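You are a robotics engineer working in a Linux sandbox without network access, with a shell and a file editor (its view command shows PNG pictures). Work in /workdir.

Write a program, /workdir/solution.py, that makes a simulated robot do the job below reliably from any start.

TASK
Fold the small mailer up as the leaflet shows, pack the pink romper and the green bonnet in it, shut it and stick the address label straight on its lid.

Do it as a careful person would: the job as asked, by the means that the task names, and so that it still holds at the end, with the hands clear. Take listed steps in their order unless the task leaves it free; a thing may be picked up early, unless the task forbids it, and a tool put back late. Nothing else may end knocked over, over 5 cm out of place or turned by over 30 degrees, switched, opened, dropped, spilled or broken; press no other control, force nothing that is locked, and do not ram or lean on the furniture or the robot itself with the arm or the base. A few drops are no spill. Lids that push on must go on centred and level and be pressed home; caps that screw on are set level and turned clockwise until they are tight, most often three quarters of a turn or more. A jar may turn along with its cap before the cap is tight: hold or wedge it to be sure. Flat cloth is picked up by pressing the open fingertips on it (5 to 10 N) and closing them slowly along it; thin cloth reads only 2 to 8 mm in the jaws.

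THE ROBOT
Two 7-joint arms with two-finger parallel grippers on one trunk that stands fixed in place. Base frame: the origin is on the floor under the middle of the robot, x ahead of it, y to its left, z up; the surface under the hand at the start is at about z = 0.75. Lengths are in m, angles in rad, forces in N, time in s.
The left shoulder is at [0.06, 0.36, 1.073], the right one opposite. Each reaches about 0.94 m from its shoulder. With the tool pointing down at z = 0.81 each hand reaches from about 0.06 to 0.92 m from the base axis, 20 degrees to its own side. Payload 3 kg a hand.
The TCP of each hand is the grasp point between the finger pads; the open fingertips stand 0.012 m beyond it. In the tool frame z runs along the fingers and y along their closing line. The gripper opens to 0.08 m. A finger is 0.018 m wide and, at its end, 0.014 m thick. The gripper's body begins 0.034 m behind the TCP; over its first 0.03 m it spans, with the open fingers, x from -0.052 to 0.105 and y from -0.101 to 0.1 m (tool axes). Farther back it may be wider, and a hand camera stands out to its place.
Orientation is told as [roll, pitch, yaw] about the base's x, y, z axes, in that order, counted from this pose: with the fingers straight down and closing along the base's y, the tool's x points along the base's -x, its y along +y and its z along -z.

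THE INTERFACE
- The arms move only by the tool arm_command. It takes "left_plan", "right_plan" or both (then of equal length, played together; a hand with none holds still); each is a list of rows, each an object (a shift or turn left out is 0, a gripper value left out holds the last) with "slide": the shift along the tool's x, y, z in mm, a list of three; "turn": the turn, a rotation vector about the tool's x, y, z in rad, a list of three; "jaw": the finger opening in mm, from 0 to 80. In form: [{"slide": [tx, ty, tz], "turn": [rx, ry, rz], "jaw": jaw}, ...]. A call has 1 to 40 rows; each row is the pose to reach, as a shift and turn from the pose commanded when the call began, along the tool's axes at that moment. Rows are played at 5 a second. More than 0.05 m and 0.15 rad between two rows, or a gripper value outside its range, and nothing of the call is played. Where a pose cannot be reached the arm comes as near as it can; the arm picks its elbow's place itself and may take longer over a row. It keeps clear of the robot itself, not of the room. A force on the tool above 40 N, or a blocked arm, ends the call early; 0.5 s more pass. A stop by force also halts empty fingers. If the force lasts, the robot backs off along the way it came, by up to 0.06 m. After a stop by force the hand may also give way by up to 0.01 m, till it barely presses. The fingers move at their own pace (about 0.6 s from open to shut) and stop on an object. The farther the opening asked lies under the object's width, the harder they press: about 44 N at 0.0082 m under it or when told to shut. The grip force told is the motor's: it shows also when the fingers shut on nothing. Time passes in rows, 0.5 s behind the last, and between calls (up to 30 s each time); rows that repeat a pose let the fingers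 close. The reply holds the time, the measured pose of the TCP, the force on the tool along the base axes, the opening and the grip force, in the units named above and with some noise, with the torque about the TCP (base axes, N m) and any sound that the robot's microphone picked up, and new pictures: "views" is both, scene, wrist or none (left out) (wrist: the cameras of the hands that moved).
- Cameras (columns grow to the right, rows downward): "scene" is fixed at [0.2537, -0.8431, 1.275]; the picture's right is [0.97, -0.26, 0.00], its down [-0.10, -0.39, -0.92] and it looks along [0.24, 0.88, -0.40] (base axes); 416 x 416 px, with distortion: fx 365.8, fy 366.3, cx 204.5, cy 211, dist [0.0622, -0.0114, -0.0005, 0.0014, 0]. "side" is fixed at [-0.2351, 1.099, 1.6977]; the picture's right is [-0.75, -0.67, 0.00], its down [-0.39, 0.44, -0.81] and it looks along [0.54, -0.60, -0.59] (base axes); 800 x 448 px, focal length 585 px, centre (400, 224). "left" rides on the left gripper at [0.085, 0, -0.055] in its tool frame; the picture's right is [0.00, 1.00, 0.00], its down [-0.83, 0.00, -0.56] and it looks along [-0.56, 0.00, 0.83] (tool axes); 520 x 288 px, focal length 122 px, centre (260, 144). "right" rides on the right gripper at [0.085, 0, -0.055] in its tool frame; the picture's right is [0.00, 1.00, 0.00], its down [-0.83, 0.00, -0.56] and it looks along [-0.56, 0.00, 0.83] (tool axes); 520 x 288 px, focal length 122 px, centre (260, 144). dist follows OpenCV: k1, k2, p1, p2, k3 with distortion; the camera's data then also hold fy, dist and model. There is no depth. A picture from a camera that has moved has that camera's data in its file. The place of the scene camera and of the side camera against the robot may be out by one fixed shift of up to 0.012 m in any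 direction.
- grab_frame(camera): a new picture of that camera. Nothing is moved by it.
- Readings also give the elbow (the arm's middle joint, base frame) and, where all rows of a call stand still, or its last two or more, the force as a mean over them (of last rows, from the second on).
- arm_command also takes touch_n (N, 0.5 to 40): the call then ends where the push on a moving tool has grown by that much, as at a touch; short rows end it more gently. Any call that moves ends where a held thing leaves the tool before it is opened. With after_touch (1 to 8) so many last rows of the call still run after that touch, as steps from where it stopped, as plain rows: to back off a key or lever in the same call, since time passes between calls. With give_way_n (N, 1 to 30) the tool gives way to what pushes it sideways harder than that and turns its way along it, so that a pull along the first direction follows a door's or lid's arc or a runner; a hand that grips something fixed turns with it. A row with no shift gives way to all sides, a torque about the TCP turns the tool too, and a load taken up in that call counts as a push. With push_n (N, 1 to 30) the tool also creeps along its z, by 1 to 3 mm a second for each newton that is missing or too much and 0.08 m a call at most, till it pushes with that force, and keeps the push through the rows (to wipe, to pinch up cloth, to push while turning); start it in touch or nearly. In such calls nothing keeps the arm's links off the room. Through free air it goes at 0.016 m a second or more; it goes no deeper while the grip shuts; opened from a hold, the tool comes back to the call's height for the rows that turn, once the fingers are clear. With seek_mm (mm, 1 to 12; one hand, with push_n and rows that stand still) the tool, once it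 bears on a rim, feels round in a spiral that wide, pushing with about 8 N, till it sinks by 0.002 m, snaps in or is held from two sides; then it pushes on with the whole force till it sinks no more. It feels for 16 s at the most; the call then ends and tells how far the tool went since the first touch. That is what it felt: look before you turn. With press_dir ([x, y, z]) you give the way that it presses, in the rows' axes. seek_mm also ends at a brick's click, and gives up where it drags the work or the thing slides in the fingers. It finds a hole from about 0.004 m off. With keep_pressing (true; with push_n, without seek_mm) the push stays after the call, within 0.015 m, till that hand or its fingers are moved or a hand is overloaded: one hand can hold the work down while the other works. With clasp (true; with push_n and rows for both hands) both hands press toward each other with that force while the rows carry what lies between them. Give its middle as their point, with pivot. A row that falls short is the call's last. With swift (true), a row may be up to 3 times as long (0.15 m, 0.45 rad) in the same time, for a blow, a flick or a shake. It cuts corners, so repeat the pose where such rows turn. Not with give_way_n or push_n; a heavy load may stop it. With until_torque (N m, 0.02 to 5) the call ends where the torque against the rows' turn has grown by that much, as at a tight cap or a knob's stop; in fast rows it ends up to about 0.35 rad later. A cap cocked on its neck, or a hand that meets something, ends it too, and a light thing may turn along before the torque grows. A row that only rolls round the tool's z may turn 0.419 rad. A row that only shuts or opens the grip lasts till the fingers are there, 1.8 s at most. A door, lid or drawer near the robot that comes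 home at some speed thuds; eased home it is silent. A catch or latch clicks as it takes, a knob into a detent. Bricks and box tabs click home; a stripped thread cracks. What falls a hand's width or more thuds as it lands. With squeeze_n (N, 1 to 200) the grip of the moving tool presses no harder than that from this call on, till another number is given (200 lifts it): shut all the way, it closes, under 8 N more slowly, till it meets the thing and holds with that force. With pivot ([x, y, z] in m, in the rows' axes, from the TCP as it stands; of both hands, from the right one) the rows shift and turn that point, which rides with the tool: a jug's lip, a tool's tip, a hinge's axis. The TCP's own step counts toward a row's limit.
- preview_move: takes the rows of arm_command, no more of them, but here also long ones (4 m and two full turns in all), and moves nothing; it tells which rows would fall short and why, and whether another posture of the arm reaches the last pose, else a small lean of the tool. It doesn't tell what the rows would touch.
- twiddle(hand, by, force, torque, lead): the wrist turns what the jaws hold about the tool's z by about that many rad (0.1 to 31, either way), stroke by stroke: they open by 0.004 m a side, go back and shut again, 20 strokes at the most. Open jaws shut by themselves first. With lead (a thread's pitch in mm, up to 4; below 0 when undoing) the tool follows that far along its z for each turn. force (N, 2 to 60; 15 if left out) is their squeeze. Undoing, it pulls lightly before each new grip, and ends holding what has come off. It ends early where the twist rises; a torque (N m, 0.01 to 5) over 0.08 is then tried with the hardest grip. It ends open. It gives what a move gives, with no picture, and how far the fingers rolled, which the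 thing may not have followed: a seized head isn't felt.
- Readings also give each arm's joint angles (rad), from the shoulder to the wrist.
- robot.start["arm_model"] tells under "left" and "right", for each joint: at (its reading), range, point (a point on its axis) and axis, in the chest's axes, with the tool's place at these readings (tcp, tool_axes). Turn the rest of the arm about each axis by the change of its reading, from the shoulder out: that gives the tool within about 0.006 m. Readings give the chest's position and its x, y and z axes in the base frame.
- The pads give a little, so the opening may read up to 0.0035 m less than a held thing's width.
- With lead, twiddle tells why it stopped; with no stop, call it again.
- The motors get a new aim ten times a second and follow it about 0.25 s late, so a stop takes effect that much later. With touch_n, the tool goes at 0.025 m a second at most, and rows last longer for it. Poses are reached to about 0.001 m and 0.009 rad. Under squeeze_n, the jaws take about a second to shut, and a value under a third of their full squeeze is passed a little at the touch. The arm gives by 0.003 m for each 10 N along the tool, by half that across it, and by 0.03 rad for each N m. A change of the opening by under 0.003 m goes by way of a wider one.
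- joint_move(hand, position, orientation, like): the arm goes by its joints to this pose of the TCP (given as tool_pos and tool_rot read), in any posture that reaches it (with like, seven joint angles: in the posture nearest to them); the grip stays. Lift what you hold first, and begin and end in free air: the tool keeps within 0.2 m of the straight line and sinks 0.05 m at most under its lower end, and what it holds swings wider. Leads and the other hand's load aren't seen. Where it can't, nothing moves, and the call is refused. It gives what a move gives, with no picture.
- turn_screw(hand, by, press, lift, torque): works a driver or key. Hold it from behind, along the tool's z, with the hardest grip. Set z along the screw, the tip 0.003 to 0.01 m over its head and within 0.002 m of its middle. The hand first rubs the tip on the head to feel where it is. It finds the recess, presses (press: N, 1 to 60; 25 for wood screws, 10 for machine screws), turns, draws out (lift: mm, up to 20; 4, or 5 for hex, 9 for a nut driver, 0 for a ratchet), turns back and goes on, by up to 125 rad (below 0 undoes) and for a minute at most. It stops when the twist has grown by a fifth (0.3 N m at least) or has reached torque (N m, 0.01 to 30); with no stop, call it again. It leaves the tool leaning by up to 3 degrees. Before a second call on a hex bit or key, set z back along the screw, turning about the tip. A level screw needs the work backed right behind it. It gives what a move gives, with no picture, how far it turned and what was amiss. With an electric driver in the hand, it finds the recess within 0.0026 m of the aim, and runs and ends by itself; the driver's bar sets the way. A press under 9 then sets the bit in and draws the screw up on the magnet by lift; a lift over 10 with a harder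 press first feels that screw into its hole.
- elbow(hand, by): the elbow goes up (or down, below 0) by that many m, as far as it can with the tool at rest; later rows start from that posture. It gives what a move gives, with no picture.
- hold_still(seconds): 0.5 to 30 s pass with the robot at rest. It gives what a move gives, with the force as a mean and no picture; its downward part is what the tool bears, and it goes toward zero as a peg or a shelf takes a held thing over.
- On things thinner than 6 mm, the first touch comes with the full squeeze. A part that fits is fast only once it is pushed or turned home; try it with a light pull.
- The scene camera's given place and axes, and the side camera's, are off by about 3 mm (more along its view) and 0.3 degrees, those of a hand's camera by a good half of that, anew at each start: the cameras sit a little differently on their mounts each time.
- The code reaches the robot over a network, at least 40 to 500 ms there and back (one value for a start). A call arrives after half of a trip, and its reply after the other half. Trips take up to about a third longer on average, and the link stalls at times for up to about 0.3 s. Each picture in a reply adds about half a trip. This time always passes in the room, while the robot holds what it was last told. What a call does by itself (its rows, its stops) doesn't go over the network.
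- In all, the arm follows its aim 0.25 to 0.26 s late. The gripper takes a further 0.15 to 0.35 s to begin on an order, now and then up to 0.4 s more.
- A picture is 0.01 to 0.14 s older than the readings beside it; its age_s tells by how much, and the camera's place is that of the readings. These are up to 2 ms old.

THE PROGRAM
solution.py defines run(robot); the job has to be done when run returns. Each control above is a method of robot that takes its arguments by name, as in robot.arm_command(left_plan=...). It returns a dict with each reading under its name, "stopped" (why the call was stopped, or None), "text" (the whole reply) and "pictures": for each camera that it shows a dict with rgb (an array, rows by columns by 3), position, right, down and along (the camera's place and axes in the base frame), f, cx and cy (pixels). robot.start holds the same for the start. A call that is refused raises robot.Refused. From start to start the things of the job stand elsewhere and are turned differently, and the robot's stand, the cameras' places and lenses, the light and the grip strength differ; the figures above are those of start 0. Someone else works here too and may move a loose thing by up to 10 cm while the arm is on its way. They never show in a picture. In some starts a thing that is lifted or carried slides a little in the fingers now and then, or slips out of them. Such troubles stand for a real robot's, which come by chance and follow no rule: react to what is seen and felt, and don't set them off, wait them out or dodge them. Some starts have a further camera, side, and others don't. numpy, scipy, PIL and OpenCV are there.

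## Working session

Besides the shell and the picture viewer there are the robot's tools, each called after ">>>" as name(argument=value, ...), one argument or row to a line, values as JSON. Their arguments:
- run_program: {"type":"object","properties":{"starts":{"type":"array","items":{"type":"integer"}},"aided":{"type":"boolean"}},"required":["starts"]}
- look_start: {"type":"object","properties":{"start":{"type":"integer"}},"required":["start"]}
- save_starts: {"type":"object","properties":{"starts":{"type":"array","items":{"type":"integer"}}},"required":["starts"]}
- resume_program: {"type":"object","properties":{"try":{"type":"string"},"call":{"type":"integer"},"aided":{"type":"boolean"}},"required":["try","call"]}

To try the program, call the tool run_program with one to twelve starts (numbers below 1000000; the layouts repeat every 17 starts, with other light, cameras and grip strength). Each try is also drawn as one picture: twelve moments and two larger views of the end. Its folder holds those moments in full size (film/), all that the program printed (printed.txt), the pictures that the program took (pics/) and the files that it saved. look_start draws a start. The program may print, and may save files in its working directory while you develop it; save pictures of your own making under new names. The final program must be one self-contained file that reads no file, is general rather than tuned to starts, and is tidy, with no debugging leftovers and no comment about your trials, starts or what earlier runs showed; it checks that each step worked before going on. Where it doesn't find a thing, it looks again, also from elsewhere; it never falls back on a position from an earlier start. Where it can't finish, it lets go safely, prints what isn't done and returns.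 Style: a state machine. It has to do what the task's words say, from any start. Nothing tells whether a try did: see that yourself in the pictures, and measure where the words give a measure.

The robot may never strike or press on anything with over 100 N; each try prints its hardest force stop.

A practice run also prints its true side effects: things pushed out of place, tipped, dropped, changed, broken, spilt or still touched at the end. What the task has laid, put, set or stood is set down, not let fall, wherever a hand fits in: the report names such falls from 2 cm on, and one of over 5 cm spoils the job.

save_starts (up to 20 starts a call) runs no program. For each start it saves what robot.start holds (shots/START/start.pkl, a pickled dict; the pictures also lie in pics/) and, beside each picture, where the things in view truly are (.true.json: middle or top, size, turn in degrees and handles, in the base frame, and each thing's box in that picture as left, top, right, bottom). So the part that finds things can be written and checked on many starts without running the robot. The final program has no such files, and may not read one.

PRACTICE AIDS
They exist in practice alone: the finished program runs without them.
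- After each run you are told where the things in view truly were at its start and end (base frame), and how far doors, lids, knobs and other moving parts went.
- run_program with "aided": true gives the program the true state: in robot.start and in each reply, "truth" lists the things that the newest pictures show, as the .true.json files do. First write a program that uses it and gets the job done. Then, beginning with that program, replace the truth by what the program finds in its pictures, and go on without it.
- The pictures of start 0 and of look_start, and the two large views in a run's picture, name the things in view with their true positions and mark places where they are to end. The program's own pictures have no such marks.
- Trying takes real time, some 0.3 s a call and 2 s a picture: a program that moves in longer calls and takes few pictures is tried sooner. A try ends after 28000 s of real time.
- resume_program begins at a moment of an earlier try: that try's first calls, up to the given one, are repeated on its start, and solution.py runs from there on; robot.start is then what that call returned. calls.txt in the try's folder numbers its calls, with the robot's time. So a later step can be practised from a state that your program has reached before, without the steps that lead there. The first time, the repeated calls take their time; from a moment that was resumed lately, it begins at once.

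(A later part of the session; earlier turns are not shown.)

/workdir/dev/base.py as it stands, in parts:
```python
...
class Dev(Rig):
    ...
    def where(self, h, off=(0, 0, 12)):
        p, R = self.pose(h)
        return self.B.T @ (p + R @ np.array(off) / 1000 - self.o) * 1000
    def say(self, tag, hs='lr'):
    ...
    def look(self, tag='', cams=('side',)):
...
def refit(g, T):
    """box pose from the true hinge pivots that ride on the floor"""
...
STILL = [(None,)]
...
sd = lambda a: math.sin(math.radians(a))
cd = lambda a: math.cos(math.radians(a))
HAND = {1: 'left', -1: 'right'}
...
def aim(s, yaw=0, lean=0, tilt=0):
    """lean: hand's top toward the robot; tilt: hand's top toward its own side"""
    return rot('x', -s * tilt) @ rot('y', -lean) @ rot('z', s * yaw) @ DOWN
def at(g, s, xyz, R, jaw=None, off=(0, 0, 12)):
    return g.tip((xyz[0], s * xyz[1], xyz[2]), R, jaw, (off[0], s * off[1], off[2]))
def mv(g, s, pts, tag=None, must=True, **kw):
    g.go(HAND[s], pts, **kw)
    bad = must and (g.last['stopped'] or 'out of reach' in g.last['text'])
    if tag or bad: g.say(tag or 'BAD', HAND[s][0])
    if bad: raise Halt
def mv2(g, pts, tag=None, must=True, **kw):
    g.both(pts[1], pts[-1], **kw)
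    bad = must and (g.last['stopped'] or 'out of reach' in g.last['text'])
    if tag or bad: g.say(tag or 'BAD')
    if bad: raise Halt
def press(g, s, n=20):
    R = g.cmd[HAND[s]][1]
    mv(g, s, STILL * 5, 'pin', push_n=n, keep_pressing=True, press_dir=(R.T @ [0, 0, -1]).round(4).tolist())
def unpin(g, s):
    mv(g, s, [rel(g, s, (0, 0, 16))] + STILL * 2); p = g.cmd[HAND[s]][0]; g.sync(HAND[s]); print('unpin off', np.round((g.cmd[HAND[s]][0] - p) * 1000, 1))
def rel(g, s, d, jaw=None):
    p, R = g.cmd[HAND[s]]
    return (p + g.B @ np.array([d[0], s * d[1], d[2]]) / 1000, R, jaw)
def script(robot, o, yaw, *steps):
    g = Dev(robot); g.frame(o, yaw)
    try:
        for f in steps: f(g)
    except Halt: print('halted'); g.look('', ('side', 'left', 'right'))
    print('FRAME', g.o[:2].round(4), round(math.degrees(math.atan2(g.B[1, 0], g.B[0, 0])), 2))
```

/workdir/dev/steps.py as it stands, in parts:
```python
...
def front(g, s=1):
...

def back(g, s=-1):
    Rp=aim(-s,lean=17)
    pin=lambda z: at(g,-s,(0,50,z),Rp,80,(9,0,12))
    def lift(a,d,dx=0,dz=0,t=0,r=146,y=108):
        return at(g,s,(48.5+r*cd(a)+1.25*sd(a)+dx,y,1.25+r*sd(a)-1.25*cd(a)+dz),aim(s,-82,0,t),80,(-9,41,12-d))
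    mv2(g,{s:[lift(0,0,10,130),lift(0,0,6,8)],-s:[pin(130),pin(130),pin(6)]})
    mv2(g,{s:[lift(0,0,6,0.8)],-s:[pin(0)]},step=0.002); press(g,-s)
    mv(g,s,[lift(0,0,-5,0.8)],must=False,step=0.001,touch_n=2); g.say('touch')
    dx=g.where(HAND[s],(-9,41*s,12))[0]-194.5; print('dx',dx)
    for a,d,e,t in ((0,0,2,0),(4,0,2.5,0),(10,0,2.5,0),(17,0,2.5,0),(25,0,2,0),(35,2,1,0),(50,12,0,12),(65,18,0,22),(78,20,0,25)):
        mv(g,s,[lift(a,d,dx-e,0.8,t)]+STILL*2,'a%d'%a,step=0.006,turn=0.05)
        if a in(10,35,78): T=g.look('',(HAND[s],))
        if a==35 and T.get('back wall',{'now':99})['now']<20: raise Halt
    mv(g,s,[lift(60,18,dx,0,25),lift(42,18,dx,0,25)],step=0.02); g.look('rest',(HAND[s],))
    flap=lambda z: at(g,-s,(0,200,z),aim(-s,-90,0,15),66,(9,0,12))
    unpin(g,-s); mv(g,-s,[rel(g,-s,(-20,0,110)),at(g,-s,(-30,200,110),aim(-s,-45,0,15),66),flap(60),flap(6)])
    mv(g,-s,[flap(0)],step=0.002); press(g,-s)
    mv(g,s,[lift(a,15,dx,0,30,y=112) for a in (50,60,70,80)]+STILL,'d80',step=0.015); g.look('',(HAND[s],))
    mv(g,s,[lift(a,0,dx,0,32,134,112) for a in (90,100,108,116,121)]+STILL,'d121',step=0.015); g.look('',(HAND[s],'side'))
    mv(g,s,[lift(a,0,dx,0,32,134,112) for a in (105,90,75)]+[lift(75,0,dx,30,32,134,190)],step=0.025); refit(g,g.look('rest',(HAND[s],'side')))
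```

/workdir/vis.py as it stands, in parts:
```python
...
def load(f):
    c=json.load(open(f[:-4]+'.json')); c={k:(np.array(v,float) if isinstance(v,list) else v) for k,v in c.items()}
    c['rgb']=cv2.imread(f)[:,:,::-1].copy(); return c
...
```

>>> resume_program(
  try="017_start9",
  call=5,
  aided=true,
)

```text
start 9: the program ran to its end; ended at 63 s after 37 calls; force stops 0; side effects: order box is still touched; order box left side is still touched; picture: runs/018_start9/film.png
truly, at the start (base frame, m): small mailer middle [0.488, -0.049, 0.751], turned -91.0 degrees; pink romper middle [0.526, 0.274, 0.758], turned 7.0 degrees; small mailer inside top [0.492, -0.049, 0.753], turned -91.0 degrees; green bonnet middle [0.495, 0.393, 0.759], turned 9.0 degrees; address label middle [0.458, -0.452, 0.825], turned -81.0 degrees; small mailer left inner wall middle [0.492, 0.158, 0.751], turned to -0.0 degrees (shut 90.0, open 0.0); small mailer left wall top middle [0.491, 0.123, 0.751], turned to -0.0 degrees (shut 90.0, open 0.0); small mailer left outer wall middle [0.49, 0.087, 0.751], turned to -0.0 degrees (shut 90.0, open 0.0); small mailer left back ear middle [0.57, 0.071, 0.751], turned to 0.0 degrees (shut 90.0, open 0.0); small mailer right back ear middle [0.565, -0.171, 0.751], turned to 0.0 degrees (shut 90.0, open 0.0); small mailer right lid wing middle [0.646, -0.167, 0.751], turned to 0.0 degrees (shut 90.0, open 0.0); small mailer left front ear middle [0.411, 0.074, 0.751], turned to -0.0 degrees (shut 90.0, open 0.0); small mailer right wall top middle [0.485, -0.221, 0.751], turned to -0.0 degrees (shut 90.0, open 0.0); small mailer right inner wall middle [0.484, -0.256, 0.751], turned to -0.0 degrees (shut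 90.0, open 0.0); small mailer right outer wall middle [0.485, -0.185, 0.751], turned to -0.0 degrees (shut 90.0, open 0.0); small mailer left lid wing middle [0.65, 0.064, 0.751], turned to 0.0 degrees (shut 90.0, open 0.0)
truly, at the end (base frame, m): small mailer middle [0.434, -0.048, 0.751], turned -91.0 degrees; pink romper middle [0.526, 0.274, 0.758], turned 7.0 degrees; small mailer inside top [0.438, -0.048, 0.753], turned -91.0 degrees; address label middle [0.458, -0.452, 0.825], turned -81.0 degrees; small mailer front wall middle [0.368, -0.046, 0.779], turned to 57.8 degrees (shut 90.0, open 0.0); small mailer left outer wall middle [0.437, 0.088, 0.751], turned to 0.0 degrees (shut 90.0, open 0.0); small mailer back wall middle [0.515, -0.05, 0.751], turned to 0.0 degrees (shut 90.0, open 0.0); small mailer right lid wing middle [0.591, -0.167, 0.752], turned to 0.0 degrees (shut 90.0, open 0.0); small mailer left front ear middle [0.372, 0.075, 0.778], turned to 0.0 degrees (shut 90.0, open 0.0); small mailer left back ear middle [0.516, 0.071, 0.752], turned to 0.0 degrees (shut 90.0, open 0.0); small mailer right back ear middle [0.51, -0.171, 0.752], turned to 0.0 degrees (shut 90.0, open 0.0); small mailer lid middle [0.594, -0.052, 0.752], turned to 0.0 degrees (shut 90.0, open 0.0); small mailer left inner wall middle [0.439, 0.159, 0.752], turned to 0.0 degrees (shut 90.0, open 0.0); small mailer right outer wall middle [0.43, -0.184, 0.752], turned to 0.0 degrees (shut 90.0, open 0.0); small mailer left lid wing middle [0.596, 0.064, 0.752], turned to 0.0 degrees (shut 90.0, open 0.0); small mailer right wall top middle [0.43, -0.22, 0.752], turned to -0.0 degrees (shut 90.0, open 0.0)
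truly, parts that move: small mailer left inner wall turns from 90 (shut) to 0 (open) degrees: -0 at the start, -0 to -0 on the way, 0 at the end; small mailer left wall top turns from 90 (shut) to 0 (open) degrees: -0 at the start, -0 to -0 on the way, -0 at the end; small mailer left outer wall turns from 90 (shut) to 0 (open) degrees: -0 at the start, -0 to -0 on the way, 0 at the end; small mailer left back ear turns from 90 (shut) to 0 (open) degrees: 0 at the start, 0 to 0 on the way, 0 at the end; small mailer right back ear turns from 90 (shut) to 0 (open) degrees: 0 at the start, 0 to 0 on the way, 0 at the end; small mailer right lid wing turns from 90 (shut) to 0 (open) degrees: 0 at the start, 0 to 0 on the way, 0 at the end; small mailer left front ear turns from 90 (shut) to 0 (open) degrees: -0 at the start, -0 to -0 on the way, 0 at the end; small mailer right wall top turns from 90 (shut) to 0 (open) degrees: -0 at the start, -0 to -0 on the way, -0 at the end
  LOOK   box[0.0, 0.0, 1.0] yaw-1 tilt0
  frame 0.4327 -0.0480 -0.9 n=7
pin t=19 r(0.2 -48.6 6.0) F(-1.4 -1.8 24.2) w79.7 g0
touch t=22 l(-116.1 104.0 -16.4) F(0.3 -0.1 -0.5) w79.7 g0 r(0.3 -48.6 6.0) F(-1.3 -1.5 22.9) w79.7 g0 STOP row 8 (left hand): the force on the tool changed by as much as was asked; the commanded pose now lies on the row's line
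dx -0.24519703928977776
a5 t=23 l(-116.4 104.1 -10.3) F(-2.2 0.1 -1.1) w79.6 g0
a12 t=25 l(-115.5 105.0 -1.1) F(-2.9 -0.2 -2.4) w79.6 g0
  LOOK  fw=11 box[0.0, 0.0, 1.0] yaw-1 tilt0
a25 t=28 l(-111.3 105.1 15.3) F(-2.8 0.9 -2.3) w79.5 g0
a45 t=31 l(-100.8 105.2 34.1) F(-2.0 2.1 -3.8) w79.6 g0
  LOOK  fw=43 box[1.0, 0.0, 1.0] yaw-1 tilt0
a60 t=33 l(-87.9 105.1 45.5) F(-3.1 2.5 -0.9) w79.5 g0
a90 t=35 l(-59.5 104.4 54.1) F(-3.5 0.8 0.5) w79.6 g0
a115 t=37 l(-35.4 104.5 50.2) F(-2.8 -1.4 0.6) w80.2 g0
  LOOK  fw=112 box[1.0, 0.0, 1.0] yaw-1 tilt0
unpin off [-2.5 -0.6 -9.3]
  LOOK free fw=58 box[0.0, 0.0, 2.0] yaw-1 tilt0
  frame 0.4332 -0.0480 -1.3 n=9
pin t=50 l(8.8 50.2 5.5) F(-3.1 2.4 19.6) w79.9 g0
touch t=51 l(8.8 50.1 5.5) F(-3.6 2.4 20.8) w79.9 g0 r(158.8 -110.2 2.8) F(0.8 -0.9 2.6) w79.9 g0 STOP row 2 (right hand): the force on the tool changed by as much as was asked; the commanded pose now lies on the row's lin
dx 6.15480075727686
a0 t=52 r(158.7 -110.3 3.1) F(1.9 2.8 7.0) w79.8 g0
a4 t=54 r(156.3 -112.3 9.2) F(0.1 0.3 -0.1) w79.9 g0
a10 t=56 r(154.8 -111.9 24.8) F(0.3 -0.5 0.3) w79.9 g0
  LOOK  fw=58 box[1.0, 0.0, 1.0] yaw-1 tilt0
a17 t=58 r(150.5 -111.6 42.2) F(-0.2 0.5 -0.6) w79.9 g0
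a25 t=60 r(144.0 -112.0 61.0) F(0.2 0.2 0.6) w79.9 g0
a35 t=61 r(132.0 -112.4 80.6) F(-0.1 -0.4 -0.4) w79.9 g0
  LOOK  fw=58 box[1.0, 0.0, 1.0] yaw-1 tilt0
halted
  LOOK  fw=58 box[1.0, 0.0, 1.0] yaw-1 tilt0
FRAME [ 0.4332 -0.048 ] -1.34
```

```bash
cd /workdir
sed -n 14,26p runs/018_start9/calls.txt
cat > dev/e6.py <<'EOF'
def test(g,s=1):
    Rp=aim(-s,lean=-25); Rq=aim(s,lean=22)
    pin=lambda z: at(g,-s,(40,50,z),Rp,80,(-9,0,12))
    face=lambda a,r=56: at(g,s,(-48.5-r*cd(a)-1.25*sd(a),105,1.25+r*sd(a)-1.25*cd(a)),Rq,80,(-9,0,12) if a<150 else (9,0,12))
    mv2(g,{s:[face(45,130),face(45,56)],-s:[pin(60),pin(6)]})
    mv(g,-s,[pin(0),pin(-2)],step=0.002); press(g,-s,15)
    def cyc(top,hold):
        up=[face(a) for a in range(60,top,15)]+[face(top,56 if top<150 else 45)]
        mv(g,s,up+STILL*3,'top%d'%top,step=0.012); g.look('',('left',))
        if hold: g.last=g.robot.hold_still(seconds=hold); g.say('held','l')
        mv(g,s,[face(a) for a in range(min(top,150)-15,44,-15)]+[face(45)],step=0.03); g.look('rest',('left',))
    cyc(115,0); cyc(115,12); cyc(145,0); cyc(170,0)
    g.robot.hold_still(seconds=8); g.look('8s',('left',))
    # bend it back from the inside
    Rv=aim(s,lean=0)
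    inside=lambda a,r=55: at(g,s,(-48.5-r*cd(a)+1.25*sd(a),105,1.25+r*sd(a)+1.25*cd(a)),Rv,80,(9,0,12))
    mv(g,s,[face(60,120),inside(115,120),inside(115)])
    for lo in (60,25):
        mv(g,s,[inside(a) for a in range(100,lo,-15)]+[inside(lo)]+STILL*3,'back%d'%lo,step=0.012); g.look('',('left',))
        mv(g,s,[inside(a) for a in range(lo+15,116,15)],step=0.03); g.look('rest',('left',))
def run(robot):
    script(robot,(0.4332,-0.048),-1.0,test)
EOF
cat dev/base.py dev/steps.py dev/e6.py > solution.py
```

```text
14 25.3 s arm_command
15 25.5 s grab_frame
16 27.9 s arm_command
17 30.7 s arm_command
18 30.9 s grab_frame
19 33.3 s arm_command
20 35.3 s arm_command
21 37.2 s arm_command
22 37.4 s grab_frame
23 39.6 s arm_command
24 40.9 s arm_command
25 42.4 s arm_command
26 42.6 s grab_frame
```

>>> resume_program(
  try="018_start9",
  call=25,
  aided=true,
)

```text
start 9: the program ran to its end; ended at 84 s after 20 calls; force stops 1, the hardest at 43 N; side effects: order box is still touched; order box front is still touched; picture: runs/019_start9/film.png
truly, at the start (base frame, m): small mailer middle [0.488, -0.049, 0.751], turned -91.0 degrees; pink romper middle [0.526, 0.274, 0.758], turned 7.0 degrees; small mailer inside top [0.492, -0.049, 0.753], turned -91.0 degrees; green bonnet middle [0.495, 0.393, 0.759], turned 9.0 degrees; address label middle [0.458, -0.452, 0.825], turned -81.0 degrees; small mailer left inner wall middle [0.492, 0.158, 0.751], turned to -0.0 degrees (shut 90.0, open 0.0); small mailer left wall top middle [0.491, 0.123, 0.751], turned to -0.0 degrees (shut 90.0, open 0.0); small mailer left outer wall middle [0.49, 0.087, 0.751], turned to -0.0 degrees (shut 90.0, open 0.0); small mailer left back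 ear middle [0.57, 0.071, 0.751], turned to 0.0 degrees (shut 90.0, open 0.0); small mailer right back ear middle [0.565, -0.171, 0.751], turned to 0.0 degrees (shut 90.0, open 0.0); small mailer right lid wing middle [0.646, -0.167, 0.751], turned to 0.0 degrees (shut 90.0, open 0.0); small mailer left front ear middle [0.411, 0.074, 0.751], turned to -0.0 degrees (shut 90.0, open 0.0); small mailer right wall top middle [0.485, -0.221, 0.751], turned to -0.0 degrees (shut 90.0, open 0.0); small mailer right inner wall middle [0.484, -0.256, 0.751], turned to -0.0 degrees (shut 90.0, open 0.0); small mailer right outer wall middle [0.485, -0.185, 0.751], turned to -0.0 degrees (shut 90.0, open 0.0); small mailer left lid wing middle [0.65, 0.064, 0.751], turned to 0.0 degrees (shut 90.0, open 0.0)
truly, at the end (base frame, m): small mailer middle [0.455, -0.045, 0.751], turned -99.0 degrees; pink romper middle [0.526, 0.274, 0.758], turned 7.0 degrees; small mailer inside top [0.459, -0.046, 0.753], turned -99.0 degrees; green bonnet middle [0.495, 0.393, 0.759], turned 9.0 degrees; address label middle [0.458, -0.452, 0.825], turned -81.0 degrees; small mailer left front ear middle [0.447, 0.079, 0.774], turned to -2.4 degrees (shut 90.0, open 0.0); small mailer left outer wall middle [0.476, 0.089, 0.752], turned to 0.0 degrees (shut 90.0, open 0.0); small mailer front wall middle [0.429, -0.041, 0.774], turned to 135.0 degrees (shut 90.0, open 0.0); small mailer back wall middle [0.535, -0.058, 0.752], turned to 0.0 degrees (shut 90.0, open 0.0); small mailer right back ear middle [0.514, -0.177, 0.752], turned to 0.1 degrees (shut 90.0, open 0.0); small mailer left wall top middle [0.482, 0.124, 0.752], turned to -0.0 degrees (shut 90.0, open 0.0); small mailer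 right front ear middle [0.409, -0.161, 0.774], turned to -2.3 degrees (shut 90.0, open 0.0); small mailer right outer wall middle [0.433, -0.18, 0.752], turned to 0.0 degrees (shut 90.0, open 0.0); small mailer left inner wall middle [0.487, 0.159, 0.752], turned to 0.0 degrees (shut 90.0, open 0.0); small mailer left back ear middle [0.552, 0.062, 0.752], turned to 0.3 degrees (shut 90.0, open 0.0); small mailer right wall top middle [0.427, -0.215, 0.752], turned to -0.0 degrees (shut 90.0, open 0.0)
truly, parts that move: small mailer left inner wall turns from 90 (shut) to 0 (open) degrees: -0 at the start, -0 to -0 on the way, 0 at the end; small mailer left wall top turns from 90 (shut) to 0 (open) degrees: -0 at the start, -0 to -0 on the way, -0 at the end; small mailer left outer wall turns from 90 (shut) to 0 (open) degrees: -0 at the start, -0 to -0 on the way, 0 at the end; small mailer left back ear turns from 90 (shut) to 0 (open) degrees: 0 at the start, 0 to 0.3 on the way, 0.3 at the end; small mailer right back ear turns from 90 (shut) to 0 (open) degrees: 0 at the start, 0 to 0.1 on the way, 0.1 at the end; small mailer right lid wing turns from 90 (shut) to 0 (open) degrees: 0 at the start, 0 to 0 on the way, 0 at the end; small mailer left front ear turns from 90 (shut) to 0 (open) degrees: -0 at the start, -2.9 to -0 on the way, -2.4 at the end; small mailer right wall top turns from 90 (shut) to 0 (open) degrees: -0 at the start, -0 to -0 on the way, -0 at the end
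pin t=47 r(32.9 -50.1 6.7) F(-5.0 -5.0 17.1) w79.8 g0
top115 t=50 l(-36.0 104.9 50.7) F(-2.7 -0.6 1.6) w79.8 g1
  LOOK  fw=111 box[2.0, 1.0, 1.0] yaw-2 tilt0
  LOOK rest fw=61 box[2.0, 1.0, 1.0] yaw-2 tilt0
top115 t=56 l(-36.0 104.6 50.1) F(-1.8 -0.5 1.3) w79.7 g0
  LOOK  fw=111 box[2.0, 1.0, 1.0] yaw-2 tilt0
held t=69 l(-35.9 104.6 50.0) F(-1.7 0.4 1.6) w79.7 g0
  LOOK rest fw=64 box[2.0, 1.0, 1.0] yaw-2 tilt0
top145 t=75 l(-14.5 104.5 35.0) F(-5.3 -0.4 8.9) w79.7 g0
  LOOK  fw=138 lfe=-3 rfe=-6 box[3.0, 1.0, 1.0] yaw-2 tilt0
  LOOK rest fw=74 lfe=-1 rfe=-1 box[3.0, 2.0, 1.0] yaw-2 tilt0
top170 t=83 l(9.6 105.6 34.6) F(-0.7 -0.4 3.4) w79.9 g0 STOP row 19 (left hand): the force on the tool passed its limit at 43 N (the readings are from after the stop); the commande
halted
  LOOK  fw=135 lfe=-2 rfe=-2 box[22.0, 3.0, 1.0] yaw-9 tilt0
FRAME [ 0.4332 -0.048 ] -1.0
```

```bash
cd /workdir
python3 - <<'EOF'
s=open('dev/steps.py').read()
s=s.replace("aim(s,-82,0,t),80,(-9,41,12-d))","aim(s,-82,-4,t),80,(-9,41,12-d))")
s=s.replace("for a in (90,100,108,116,121)]+STILL,'d121'","for a in (90,100,110,120,130,139)]+STILL*2,'d139'").replace("for a in (105,90,75)]+[lift(75,0,dx,30,32,134,190)]","for a in (120,100,80,60)]+[lift(60,0,dx,30,32,134,190)]")
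s=s.replace("for a in (50,60,70,80)]","for a in (40,50,60,70,80)]").replace("lift(42,18,dx,0,25)]","lift(45,18,dx,0,25),lift(30,15,dx,0,25)]")
s=s.replace("Rp=aim(-s,lean=17)","Rp=aim(-s,lean=20)").replace("pin=lambda z: at(g,-s,(0,50,z),Rp,80,(9,0,12))","pin=lambda z: at(g,-s,(-5,50,z),Rp,80,(9,0,12))")
open('dev/steps.py','w').write(s)
EOF
cat > dev/e6.py <<'EOF'
def test(g,s=1):
    Rp=aim(-s,lean=-30); Rq=aim(s,lean=22)
    pin=lambda z: at(g,-s,(14,50,z),Rp,80,(-9,0,12))
    face=lambda a,r=56: at(g,s,(-48.5-r*cd(a)-1.25*sd(a),105,1.25+r*sd(a)-1.25*cd(a)),Rq,80,(-9,0,12))
    mv2(g,{s:[face(45,130),face(45,56)],-s:[pin(60),pin(6)]})
    mv(g,-s,[pin(0),pin(-2)],step=0.002); press(g,-s,22)
    def cyc(top,hold):
        up=[face(a) for a in range(60,top,15)]+[face(top)]
        mv(g,s,up+STILL*3,'top%d'%top,step=0.012); g.look('',('left',))
        for k in range(hold): g.last=g.robot.hold_still(seconds=25); g.say('held','l')
        mv(g,s,[face(a) for a in range(top-15,59,-15)]+[face(55)],step=0.03); g.look('rest',('left',))
        g.robot.hold_still(seconds=6); g.look('6s',('left',))
    cyc(140,0); cyc(140,2); cyc(140,0)
    mv(g,s,[face(55,110)]); unpin(g,-s); mv2(g,{s:[rel(g,s,(0,60,50))],-s:[rel(g,-s,(0,0,120))]}); refit(g,g.look('free',(HAND[s],'side')))
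def run(robot):
    script(robot,(0.4332,-0.048),-1.0,test,back)
EOF
cat dev/base.py dev/steps.py dev/e6.py > solution.py
```

```text
(no output)
```

>>> resume_program(
  try="018_start9",
  call=25,
  aided=true,
)

```text
start 9: the program ran to its end; ended at 144 s after 29 calls; force stops 0; side effects: none; picture: runs/020_start9/film.png
truly, at the start (base frame, m): small mailer middle [0.488, -0.049, 0.751], turned -91.0 degrees; pink romper middle [0.526, 0.274, 0.758], turned 7.0 degrees; small mailer inside top [0.492, -0.049, 0.753], turned -91.0 degrees; green bonnet middle [0.495, 0.393, 0.759], turned 9.0 degrees; address label middle [0.458, -0.452, 0.825], turned -81.0 degrees; small mailer left inner wall middle [0.492, 0.158, 0.751], turned to -0.0 degrees (shut 90.0, open 0.0); small mailer left wall top middle [0.491, 0.123, 0.751], turned to -0.0 degrees (shut 90.0, open 0.0); small mailer left outer wall middle [0.49, 0.087, 0.751], turned to -0.0 degrees (shut 90.0, open 0.0); small mailer left back ear middle [0.57, 0.071, 0.751], turned to 0.0 degrees (shut 90.0, open 0.0); small mailer right back ear middle [0.565, -0.171, 0.751], turned to 0.0 degrees (shut 90.0, open 0.0); small mailer right lid wing middle [0.646, -0.167, 0.751], turned to 0.0 degrees (shut 90.0, open 0.0); small mailer left front ear middle [0.411, 0.074, 0.751], turned to -0.0 degrees (shut 90.0, open 0.0); small mailer right wall top middle [0.485, -0.221, 0.751], turned to -0.0 degrees (shut 90.0, open 0.0); small mailer right inner wall middle [0.484, -0.256, 0.751], turned to -0.0 degrees (shut 90.0, open 0.0); small mailer right outer wall middle [0.485, -0.185, 0.751], turned to -0.0 degrees (shut 90.0, open 0.0); small mailer left lid wing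 middle [0.65, 0.064, 0.751], turned to 0.0 degrees (shut 90.0, open 0.0)
truly, at the end (base frame, m): small mailer middle [0.435, -0.047, 0.752], turned -92.0 degrees; pink romper middle [0.526, 0.274, 0.758], turned 7.0 degrees; small mailer inside top [0.439, -0.047, 0.753], turned -92.0 degrees; green bonnet middle [0.495, 0.393, 0.759], turned 9.0 degrees; address label middle [0.458, -0.452, 0.825], turned -81.0 degrees; small mailer front wall middle [0.382, -0.045, 0.783], turned to 81.2 degrees (shut 90.0, open 0.0); small mailer right front ear middle [0.378, -0.167, 0.782], turned to -1.3 degrees (shut 90.0, open 0.0); small mailer left front ear middle [0.385, 0.076, 0.782], turned to -1.3 degrees (shut 90.0, open 0.0); small mailer right outer wall middle [0.431, -0.183, 0.752], turned to 0.1 degrees (shut 90.0, open 0.0); small mailer back wall middle [0.516, -0.049, 0.752], turned to 0.0 degrees (shut 90.0, open 0.0); small mailer right back ear middle [0.511, -0.17, 0.752], turned to 0.1 degrees (shut 90.0, open 0.0); small mailer right wall top middle [0.43, -0.219, 0.752], turned to -0.1 degrees (shut 90.0, open 0.0); small mailer left outer wall middle [0.439, 0.089, 0.752], turned to 0.0 degrees (shut 90.0, open 0.0); small mailer right inner wall middle [0.429, -0.254, 0.752], turned to 0.0 degrees (shut 90.0, open 0.0); small mailer left wall top middle [0.44, 0.125, 0.752], turned to -0.0 degrees (shut 90.0, open 0.0); small mailer lid middle [0.596, -0.052, 0.752], turned to -0.0 degrees (shut 90.0, open 0.0)
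truly, parts that move: small mailer left inner wall turns from 90 (shut) to 0 (open) degrees: -0 at the start, -0 to -0 on the way, 0 at the end; small mailer left wall top turns from 90 (shut) to 0 (open) degrees: -0 at the start, -0 to -0 on the way, -0 at the end; small mailer left outer wall turns from 90 (shut) to 0 (open) degrees: -0 at the start, -0 to -0 on the way, 0 at the end; small mailer left back ear turns from 90 (shut) to 0 (open) degrees: 0 at the start, 0 to 0 on the way, 0 at the end; small mailer right back ear turns from 90 (shut) to 0 (open) degrees: 0 at the start, 0 to 0.1 on the way, 0.1 at the end; small mailer right lid wing turns from 90 (shut) to 0 (open) degrees: 0 at the start, 0 to 0 on the way, 0 at the end; small mailer left front ear turns from 90 (shut) to 0 (open) degrees: -0 at the start, -3.5 to -0 on the way, -1.3 at the end; small mailer right wall top turns from 90 (shut) to 0 (open) degrees: -0 at the start, -0.1 to -0 on the way, -0.1 at the end
pin t=47 r(7.3 -49.6 7.3) F(-5.9 -2.2 21.3) w79.6 g0
top140 t=51 l(-16.3 104.5 37.3) F(-2.6 -0.4 4.7) w79.8 g0
  LOOK  fw=136 lfe=-4 rfe=-4 box[1.0, 1.0, 1.0] yaw-1 tilt0
  LOOK rest fw=72 lfe=-1 rfe=-1 box[1.0, 1.0, 1.0] yaw-1 tilt0
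  LOOK 6s fw=72 lfe=-1 rfe=-1 box[1.0, 1.0, 1.0] yaw-1 tilt0
top140 t=65 l(-16.2 104.7 36.6) F(-4.2 0.6 4.5) w79.7 g0
  LOOK  fw=137 lfe=-3 rfe=-4 box[1.0, 1.0, 1.0] yaw-2 tilt0
held t=91 l(-15.5 104.7 36.6) F(-2.7 0.4 3.4) w79.7 g0
held t=116 l(-15.3 104.8 36.6) F(-2.1 -0.4 4.9) w79.7 g0
  LOOK rest fw=81 lfe=-1 rfe=-1 box[2.0, 1.0, 1.0] yaw-2 tilt0
  LOOK 6s fw=81 lfe=-1 rfe=-1 box[2.0, 1.0, 1.0] yaw-2 tilt0
top140 t=129 l(-16.6 104.9 36.6) F(-2.5 0.7 3.6) w79.9 g0
  LOOK  fw=136 lfe=-2 rfe=-2 box[2.0, 1.0, 1.0] yaw-2 tilt0
  LOOK rest fw=81 lfe=-1 rfe=-1 box[2.0, 1.0, 1.0] yaw-2 tilt0
  LOOK 6s fw=81 lfe=-1 rfe=-1 box[2.0, 1.0, 1.0] yaw-2 tilt0
unpin off [-0.9  0.3 -8.2]
SHORT ['left hand out of reach, approached as far as the arm can: row 2 (row 2: joint 1 at its end (1 is at the shoulder); short by 0.021 m and 0.0 rad)']
BAD t=143 l(-121.1 148.7 124.4) F(1.1 0.0 -0.2) w79.9 g0 r(6.8 -50.8 95.5) F(0.4 -0.5 -1.3) w80.2 g0
halted
  LOOK  fw=81 lfe=-1 rfe=-1 box[2.0, 1.0, 2.0] yaw-2 tilt0
FRAME [ 0.4332 -0.048 ] -1.0
```

```bash
cd /workdir
grep -h "joint angles\|^## " runs/020_start9/log.txt | grep -v right_ | tail -8; python3 - <<'EOF'
import pickle,numpy as np
s=pickle.load(open('shots/9/start.pkl','rb'))
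print([k for k in s])
for h in('left','right'):
    m=s['arm_model'][h]
    print(type(m), m.keys() if isinstance(m,dict) else len(m))
    print(m)
for k in range(17):
    s=pickle.load(open('shots/%d/start.pkl'%k,'rb'))
    print(k,s['left_tool_pos'],s['right_tool_pos'],np.round(s['left_joint angles'],2).tolist(),np.round(s['right_joint angles'],2).tolist(),s['arm_model']['left']['joints'][0]['point'] if 'joints' in s['arm_model']['left'] else '')
EOF
```

```text
## held
left_joint angles: [2.101, 0.918, -1.031, 2.454, 1.62, 0.377, -0.274]
## held
left_joint angles: [2.101, 0.918, -1.031, 2.454, 1.621, 0.377, -0.274]
## top140
left_joint angles: [2.108, 0.925, -1.037, 2.456, 1.628, 0.384, -0.276]
## BAD
left_joint angles: [2.857, 0.846, -1.536, 2.876, 1.333, 0.485, 0.08]
['stopped', 'text', 't', 'left_tool_pos', 'left_tool_rot', 'left_wrist_force', 'left_wrist_torque', 'left_width', 'left_finger_force', 'left_joint angles', 'left_elbow', 'right_tool_pos', 'right_tool_rot', 'right_wrist_force', 'right_wrist_torque', 'right_width', 'right_finger_force', 'right_joint angles', 'right_elbow', 'chest position', 'chest axes', 'pictures', 'arm_model']
<class 'dict'> dict_keys(['at', 'range', 'point', 'axis', 'slides', 'tcp', 'tool_axes'])
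{'at': [0.13352, -0.13771, 0.10681, 2.35113, 0.01833, 0.92747, 0.22829], 'range': [[-2.86234, 2.86234], [-1.72788, 1.72788], [-2.86234, 2.86234], [0.10472, 3.03687], [-2.86234, 2.86234], [-0.57596, 3.12414], [-3.64774, 2.07694]], 'point': [[0.06, 0.36, 0.0], [0.06, 0.36, 0.0], [0.017, 0.3658, 0.313], [0.0964, 0.3462, 0.3243], [0.4435, 0.264, 0.1599], [0.4435, 0.264, 0.1599], [0.5292, 0.2441, 0.0529]], 'axis': [[0.0, 0.0, -1.0], [0.1331, 0.9911, 0.0], [0.1361, -0.0183, -0.9905], [0.237, 0.9714, 0.0146], [-0.7793, 0.1811, 0.5999], [0.2263, 0.9741, 0.0], [0.0, 0.0, 1.0]], 'slides': [False, False, False, False, False, False, False], 'tcp': [0.5292, 0.2441, -0.0471], 'tool_axes': [[-1.0, 0.0001, 0.0], [0.0001, 1.0, 0.0], [0.0, 0.0, -1.0]]}
<class 'dict'> dict_keys(['at', 'range', 'point', 'axis', 'slides', 'tcp', 'tool_axes'])
{'at': [0.16511, 0.03089, 0.07906, 2.02039, -0.00279, 1.09048, 0.24557], 'range': [[-2.86234, 2.86234], [-1.72788, 1.72788], [-2.86234, 2.86234], [0.10472, 3.03687], [-2.86234, 2.86234], [-0.57596, 3.12414], [-3.64774, 2.07694]], 'point': [[0.06, -0.36, 0.0], [0.06, -0.36, 0.0], [0.0696, -0.3584, 0.3158], [0.1496, -0.3385, 0.3133], [0.517, -0.2467, 0.209], [0.517, -0.2467, 0.209], [0.6023, -0.2253, 0.102]], 'axis': [[0.0, 0.0, 1.0], [-0.1644, 0.9864, 0.0], [0.0304, 0.0051, 0.9995], [-0.2417, 0.9703, 0.0024], [0.8602, 0.2155, -0.4622], [-0.243, 0.97, 0.0], [0.0, -0.0001, -1.0]], 'slides': [False, False, False, False, False, False, False], 'tcp': [0.6023, -0.2253, 0.002], 'tool_axes': [[-1.0, 0.0001, 0.0001], [0.0001, 1.0, -0.0001], [0.0, -0.0001, -1.0]]}
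0 [0.429, 0.5398, 0.993] [0.6708, -0.0071, 1.0158] [-0.46, -0.3, 0.01, 2.62, 0.0, 0.83, -0.46] [0.46, 0.54, 0.08, 1.45, -0.04, 1.16, 0.55] 
1 [0.5102, 0.2984, 1.0226] [0.6435, -0.2632, 0.9914] [0.05, -0.22, 0.08, 2.45, 0.02, 0.91, 0.12] [0.08, 0.22, 0.09, 2.0, -0.02, 0.92, 0.18] 
2 [0.3726, 0.4216, 1.0651] [0.5337, -0.0297, 1.0449] [-0.19, -0.74, -0.0, 2.75, -0.0, 1.13, -0.19] [0.53, 0.11, 0.08, 2.0, -0.01, 1.03, 0.62] 
3 [0.5278, 0.1854, 1.0692] [0.541, -0.2729, 1.0701] [0.27, -0.14, 0.08, 2.24, 0.01, 1.05, 0.35] [0.1, -0.17, 0.08, 2.27, 0.02, 1.04, 0.17] 
4 [0.5402, 0.2714, 1.0265] [0.621, -0.2711, 0.9909] [0.09, -0.12, 0.09, 2.33, 0.01, 0.93, 0.17] [0.1, 0.15, 0.06, 2.1, -0.01, 0.9, 0.17] 
5 [0.6671, 0.1872, 1.0301] [0.6137, -0.297, 1.0149] [0.2, 0.29, 0.08, 1.8, -0.03, 1.06, 0.29] [0.09, 0.09, 0.02, 2.11, -0.0, 0.94, 0.12] 
6 [0.5709, 0.2949, 1.0473] [0.5318, -0.1582, 1.032] [0.08, -0.07, 0.04, 2.22, 0.0, 1.0, 0.12] [0.32, -0.06, 0.08, 2.24, 0.0, 0.96, 0.4] 
7 [0.4416, 0.3008, 1.0052] [0.4092, -0.0341, 1.088] [0.08, -0.41, 0.08, 2.68, 0.04, 0.87, 0.12] [0.65, -0.22, 0.1, 2.27, 0.02, 1.09, 0.73] 
8 [0.5109, 0.1956, 1.0836] [0.5879, -0.2691, 1.0543] [0.23, -0.21, 0.12, 2.27, 0.03, 1.08, 0.33] [0.09, -0.02, 0.08, 2.14, 0.0, 1.02, 0.17] 
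9 [0.5293, 0.2439, 1.0258] [0.6023, -0.2253, 1.0752] [0.13, -0.14, 0.11, 2.35, 0.02, 0.93, 0.23] [0.17, 0.03, 0.08, 2.02, -0.0, 1.09, 0.25] 
10 [0.3324, 0.4683, 1.052] [0.6637, -0.0035, 1.0487] [0.0, -0.88, -0.36, 2.83, -0.3, 1.18, -0.12] [0.47, 0.5, 0.08, 1.42, -0.04, 1.22, 0.56] 
11 [0.4135, 0.4736, 0.9988] [0.5822, -0.0215, 1.025] [-0.33, -0.44, 0.02, 2.73, 0.01, 0.86, -0.32] [0.5, 0.26, 0.08, 1.84, -0.02, 1.04, 0.59] 
12 [0.5878, 0.27, 0.999] [0.5388, -0.181, 1.0789] [0.1, 0.05, 0.07, 2.21, -0.0, 0.89, 0.17] [0.26, -0.11, 0.1, 2.18, 0.01, 1.07, 0.35] 
13 [0.477, 0.2989, 1.0044] [0.5834, -0.2376, 0.9996] [0.06, -0.29, 0.08, 2.57, 0.03, 0.86, 0.12] [0.14, 0.05, 0.09, 2.2, -0.01, 0.89, 0.23] 
14 [0.4647, 0.2603, 1.0015] [0.5889, -0.2512, 1.0718] [0.1, -0.3, 0.14, 2.59, 0.06, 0.85, 0.2] [0.12, -0.02, 0.08, 2.09, 0.0, 1.07, 0.2] 
15 [0.5745, 0.2097, 1.0324] [0.5594, -0.1945, 1.009] [0.21, 0.01, 0.08, 2.16, 0.0, 0.97, 0.28] [0.24, 0.01, 0.08, 2.23, -0.0, 0.91, 0.32] 
16 [0.4588, 0.2419, 1.0384] [0.6106, -0.1873, 1.0132] [0.14, -0.36, 0.15, 2.54, 0.06, 0.96, 0.24] [0.22, 0.15, 0.08, 2.04, -0.01, 0.96, 0.31] 
```

```bash
cd /workdir && tail -8 runs/020_start9/calls.txt; grep -h "joint angles\|^## " runs/018_start9/log.txt | head -30 | paste - - - | cut -c1-200
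cat > dev/e7.py <<'EOF'
def leave(g,s=1):
    mv2(g,{s:[rel(g,s,(0,0,40)),at(g,s,(0,150,170),aim(s),80)],-s:[rel(g,-s,(0,0,60)),at(g,-s,(60,150,150),aim(-s),80)]},'left'); refit(g,g.look('free',(HAND[s],'side')))
def run(robot):
    script(robot,(0.435,-0.047),-1.5,leave,back)
EOF
cat dev/base.py dev/steps.py dev/e7.py > solution.py
```

```text
47 138.6 s hold_still
48 138.8 s grab_frame
49 140.2 s arm_command
50 141.5 s arm_command
51 142.7 s arm_command
52 142.9 s grab_frame
53 143.2 s grab_frame
54 143.6 s grab_frame
## pin	left_joint angles: [2.143, 0.838, -0.752, 2.506, 1.922, 0.157, -0.358]	right_joint angles: [0.326, 0.496, 0.22, 2.274, 0.136, 0.707, 0.435]
## touch	left_joint angles: [2.133, 0.845, -0.757, 2.499, 1.918, 0.164, -0.367]	right_joint angles: [0.326, 0.496, 0.22, 2.274, 0.136, 0.707, 0.435]
## a5	left_joint angles: [2.117, 0.806, -0.752, 2.515, 1.854, 0.145, -0.323]	right_joint angles: [0.326, 0.496, 0.22, 2.274, 0.136, 0.705, 0.435]
## a12	left_joint angles: [2.115, 0.764, -0.757, 2.538, 1.794, 0.122, -0.29]	right_joint angles: [0.326, 0.496, 0.22, 2.274, 0.138, 0.705, 0.436]
## a25	left_joint angles: [2.112, 0.696, -0.775, 2.573, 1.676, 0.091, -0.213]	right_joint angles: [0.326, 0.496, 0.22, 2.274, 0.138, 0.705, 0.438]
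## a45	left_joint angles: [2.129, 0.639, -0.838, 2.613, 1.496, 0.087, -0.098]	right_joint angles: [0.326, 0.496, 0.22, 2.274, 0.14, 0.703, 0.438]
## a60	left_joint angles: [2.143, 0.623, -0.897, 2.621, 1.405, 0.106, -0.051]	right_joint angles: [0.326, 0.496, 0.22, 2.274, 0.14, 0.703, 0.438]
## a90	left_joint angles: [2.101, 0.639, -0.942, 2.585, 1.367, 0.145, -0.08]	right_joint angles: [0.326, 0.496, 0.22, 2.274, 0.14, 0.703, 0.438]
## a115	left_joint angles: [2.004, 0.663, -0.909, 2.529, 1.388, 0.154, -0.147]	right_joint angles: [0.326, 0.496, 0.22, 2.274, 0.14, 0.703, 0.438]
## pin	left_joint angles: [1.89, 0.929, -0.899, 2.258, 1.375, 0.408, -0.084]	right_joint angles: [0.136, 0.611, 0.199, 2.114, -0.265, 0.449, -0.871]
```

>>> resume_program(
  try="020_start9",
  call=50,
  aided=true,
)

```text
start 9: the program ran to its end; ended at 165 s after 18 calls; force stops 0; side effects: order box is still touched; order box left side is still touched; picture: runs/021_start9/film.png
truly, at the start (base frame, m): small mailer middle [0.488, -0.049, 0.751], turned -91.0 degrees; pink romper middle [0.526, 0.274, 0.758], turned 7.0 degrees; small mailer inside top [0.492, -0.049, 0.753], turned -91.0 degrees; green bonnet middle [0.495, 0.393, 0.759], turned 9.0 degrees; address label middle [0.458, -0.452, 0.825], turned -81.0 degrees; small mailer left inner wall middle [0.492, 0.158, 0.751], turned to -0.0 degrees (shut 90.0, open 0.0); small mailer left wall top middle [0.491, 0.123, 0.751], turned to -0.0 degrees (shut 90.0, open 0.0); small mailer left outer wall middle [0.49, 0.087, 0.751], turned to -0.0 degrees (shut 90.0, open 0.0); small mailer left back ear middle [0.57, 0.071, 0.751], turned to 0.0 degrees (shut 90.0, open 0.0); small mailer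 right back ear middle [0.565, -0.171, 0.751], turned to 0.0 degrees (shut 90.0, open 0.0); small mailer right lid wing middle [0.646, -0.167, 0.751], turned to 0.0 degrees (shut 90.0, open 0.0); small mailer left front ear middle [0.411, 0.074, 0.751], turned to -0.0 degrees (shut 90.0, open 0.0); small mailer right wall top middle [0.485, -0.221, 0.751], turned to -0.0 degrees (shut 90.0, open 0.0); small mailer right inner wall middle [0.484, -0.256, 0.751], turned to -0.0 degrees (shut 90.0, open 0.0); small mailer right outer wall middle [0.485, -0.185, 0.751], turned to -0.0 degrees (shut 90.0, open 0.0); small mailer left lid wing middle [0.65, 0.064, 0.751], turned to 0.0 degrees (shut 90.0, open 0.0)
truly, at the end (base frame, m): small mailer middle [0.435, -0.047, 0.751], turned -92.0 degrees; pink romper middle [0.526, 0.274, 0.758], turned 7.0 degrees; small mailer inside top [0.439, -0.047, 0.753], turned -92.0 degrees; green bonnet middle [0.495, 0.393, 0.759], turned 9.0 degrees; address label middle [0.458, -0.452, 0.825], turned -81.0 degrees; small mailer front wall middle [0.382, -0.045, 0.783], turned to 81.2 degrees (shut 90.0, open 0.0); small mailer left outer wall middle [0.439, 0.089, 0.752], turned to 0.0 degrees (shut 90.0, open 0.0); small mailer left front ear middle [0.385, 0.076, 0.782], turned to -1.2 degrees (shut 90.0, open 0.0); small mailer back wall middle [0.516, -0.049, 0.752], turned to 0.0 degrees (shut 90.0, open 0.0); small mailer right lid wing middle [0.592, -0.167, 0.752], turned to 1.3 degrees (shut 90.0, open 0.0); small mailer right back ear middle [0.511, -0.17, 0.752], turned to 0.1 degrees (shut 90.0, open 0.0); small mailer left back ear middle [0.518, 0.072, 0.752], turned to 0.0 degrees (shut 90.0, open 0.0); small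 mailer left wall top middle [0.44, 0.125, 0.752], turned to -0.0 degrees (shut 90.0, open 0.0); small mailer lid middle [0.596, -0.052, 0.752], turned to -0.1 degrees (shut 90.0, open 0.0); small mailer left inner wall middle [0.441, 0.16, 0.752], turned to 0.0 degrees (shut 90.0, open 0.0); small mailer right outer wall middle [0.431, -0.183, 0.752], turned to 0.0 degrees (shut 90.0, open 0.0)
truly, parts that move: small mailer left inner wall turns from 90 (shut) to 0 (open) degrees: -0 at the start, -0 to -0 on the way, 0 at the end; small mailer left wall top turns from 90 (shut) to 0 (open) degrees: -0 at the start, -0 to -0 on the way, -0 at the end; small mailer left outer wall turns from 90 (shut) to 0 (open) degrees: -0 at the start, -0 to -0 on the way, 0 at the end; small mailer left back ear turns from 90 (shut) to 0 (open) degrees: 0 at the start, 0 to 0 on the way, 0 at the end; small mailer right back ear turns from 90 (shut) to 0 (open) degrees: 0 at the start, 0 to 0.1 on the way, 0.1 at the end; small mailer right lid wing turns from 90 (shut) to 0 (open) degrees: 0 at the start, 0 to 1.3 on the way, 1.3 at the end; small mailer left front ear turns from 90 (shut) to 0 (open) degrees: -0 at the start, -3.5 to -0 on the way, -1.2 at the end; small mailer right wall top turns from 90 (shut) to 0 (open) degrees: -0 at the start, -0.1 to -0 on the way, -0.1 at the end
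left t=144 l(-1.0 150.7 169.9) F(0.1 0.1 0.1) w79.7 g0 r(59.8 -151.3 149.7) F(-0.2 -0.1 0.3) w79.7 g0
  LOOK free lfe=-1 rfe=-1 box[0.0, 0.0, 2.0] yaw-2 tilt0
  frame 0.4350 -0.0470 -1.7 n=7
pin t=151 l(2.5 49.8 5.9) F(-2.5 1.9 18.0) w79.7 g0
touch t=153 l(2.5 49.8 5.9) F(-3.7 1.5 18.4) w79.7 g0 r(154.0 -112.7 4.4) F(-0.4 -0.0 -0.3) w79.8 g1 STOP row 7 (right hand): the force on the tool changed by as much as was asked; the commanded pose now lies on the row's lin
dx 1.2396254105709943
a0 t=155 r(153.9 -111.7 4.0) F(3.7 -3.3 -0.3) w79.8 g1
a4 t=156 r(153.5 -111.8 14.2) F(4.2 -3.2 0.4) w79.8 g1
a10 t=158 r(149.1 -110.7 28.7) F(0.7 -0.4 -0.3) w79.7 g0
  LOOK  fw=81 lfe=-1 rlw=1 box[0.0, 0.0, 1.0] yaw-2 tilt0
a17 t=160 r(145.5 -110.4 46.5) F(0.0 -0.1 -0.8) w79.7 g0
a25 t=162 r(138.8 -110.0 65.2) F(0.4 0.1 0.7) w79.7 g0
a35 t=164 r(127.0 -110.6 85.8) F(0.1 0.1 0.4) w79.7 g0
  LOOK  fw=81 lfe=-1 rlw=1 box[0.0, 0.0, 1.0] yaw-2 tilt0
halted
  LOOK  fw=81 lfe=-1 rlw=1 box[0.0, 0.0, 1.0] yaw-2 tilt0
FRAME [ 0.435 -0.047] -1.67
```

```bash
cd /workdir
python3 - <<'EOF'
s=open('dev/steps.py').read()
s=s[:s.index("def back(")]
s+='''def back(g, s=-1):
    Rp=aim(-s,lean=20)
    pin=lambda z: at(g,-s,(-5,-10,z),Rp,80,(9,0,12))
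    def lift(a,d,dx=0,dz=0,t=0,r=146,y=108,lean=-3):
        return at(g,s,(48.5+r*cd(a)+1.25*sd(a)+dx,y,1.25+r*sd(a)-1.25*cd(a)+dz),aim(s,-82,lean,t),80,(-9,41,12-d))
    mv2(g,{s:[lift(0,0,10,130),lift(0,0,6,9)],-s:[pin(130),pin(130),pin(8)]})
    mv2(g,{s:[lift(0,0,6,0.8)],-s:[pin(-1)]},step=0.002); press(g,-s,24)
    mv(g,s,[lift(0,0,-5,0.8)],must=False,step=0.001,touch_n=2); g.say('touch')
    dx=g.where(HAND[s],(-9,41*s,12))[0]-194.5; print('dx',dx)
    mv(g,s,[lift(0,0,dx-4,0.6)]+STILL,'a0',step=0.002)
    mv(g,s,[lift(a,d,dx-e,0.6,lean=l) for a,d,e,l in ((1.2,0,4.5,-9),(2.6,0,4.5,-16),(4.5,0,4.5,-23),(8,0,4.5,-28),(12,1,4.5,-28),(16,3,4,-28))]+STILL*2,'a16',step=0.012); g.look('',(HAND[s],))
    mv(g,s,[lift(a,d,dx-e,0.6,lean=l) for a,d,e,l in ((22,6,3,-28),(28,9,2,-26),(35,11,1,-20))]+STILL*2,'a35',step=0.015); T=g.look('',(HAND[s],'side'))
    if T.get('back wall',{'now':99})['now']<20: raise Halt
    mv(g,s,[lift(a,d,dx,0,t,lean=l) for a,d,t,l in ((45,12,8,-12),(55,14,16,-5),(65,15,22,0),(76,15,25,0))]+STILL*2,'a76',step=0.02); g.look('',(HAND[s],))
    mv(g,s,[lift(a,15,dx,0,25) for a in (60,45)]+[lift(36,15,dx+12,0,25)],step=0.025); g.look('rest',(HAND[s],'side'))
    flap=lambda z: at(g,-s,(0,200,z),aim(-s,-90,0,15),66,(9,0,12))
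    unpin(g,-s); mv(g,-s,[rel(g,-s,(-10,0,100)),at(g,-s,(-10,200,110),aim(-s,-45,0,15),66),flap(60),flap(8)])
    mv(g,-s,[flap(-1)],step=0.002); press(g,-s)
    mv(g,s,[lift(a,d,dx,0,30,y=112) for a,d in ((36,12),(48,16),(60,20),(70,24),(80,26))]+STILL,'d80',step=0.015); g.look('',(HAND[s],))
    mv(g,s,[lift(a,0,dx,0,32,124,112) for a in (90,100,110,120,130,140)]+STILL*2,'d140',step=0.015); g.look('',(HAND[s],'side'))
    mv(g,s,[lift(a,0,dx,0,32,124,112) for a in (120,100,80,60)]+[lift(60,0,dx,30,32,134,190)],step=0.025); refit(g,g.look('rest',(HAND[s],'side')))
'''
open('dev/steps.py','w').write(s)
EOF
cat > dev/e7.py <<'EOF'
def run(robot):
    script(robot,(0.435,-0.047),-1.7,back)
EOF
cat dev/base.py dev/steps.py dev/e7.py > solution.py; sed -n 49,56p runs/021_start9/calls.txt
```

```text
49 140.2 s arm_command
50 141.5 s arm_command
51 143.6 s arm_command
52 143.8 s grab_frame
53 144.2 s grab_frame
54 148.0 s arm_command
55 149.5 s arm_command
56 151.2 s arm_command
```

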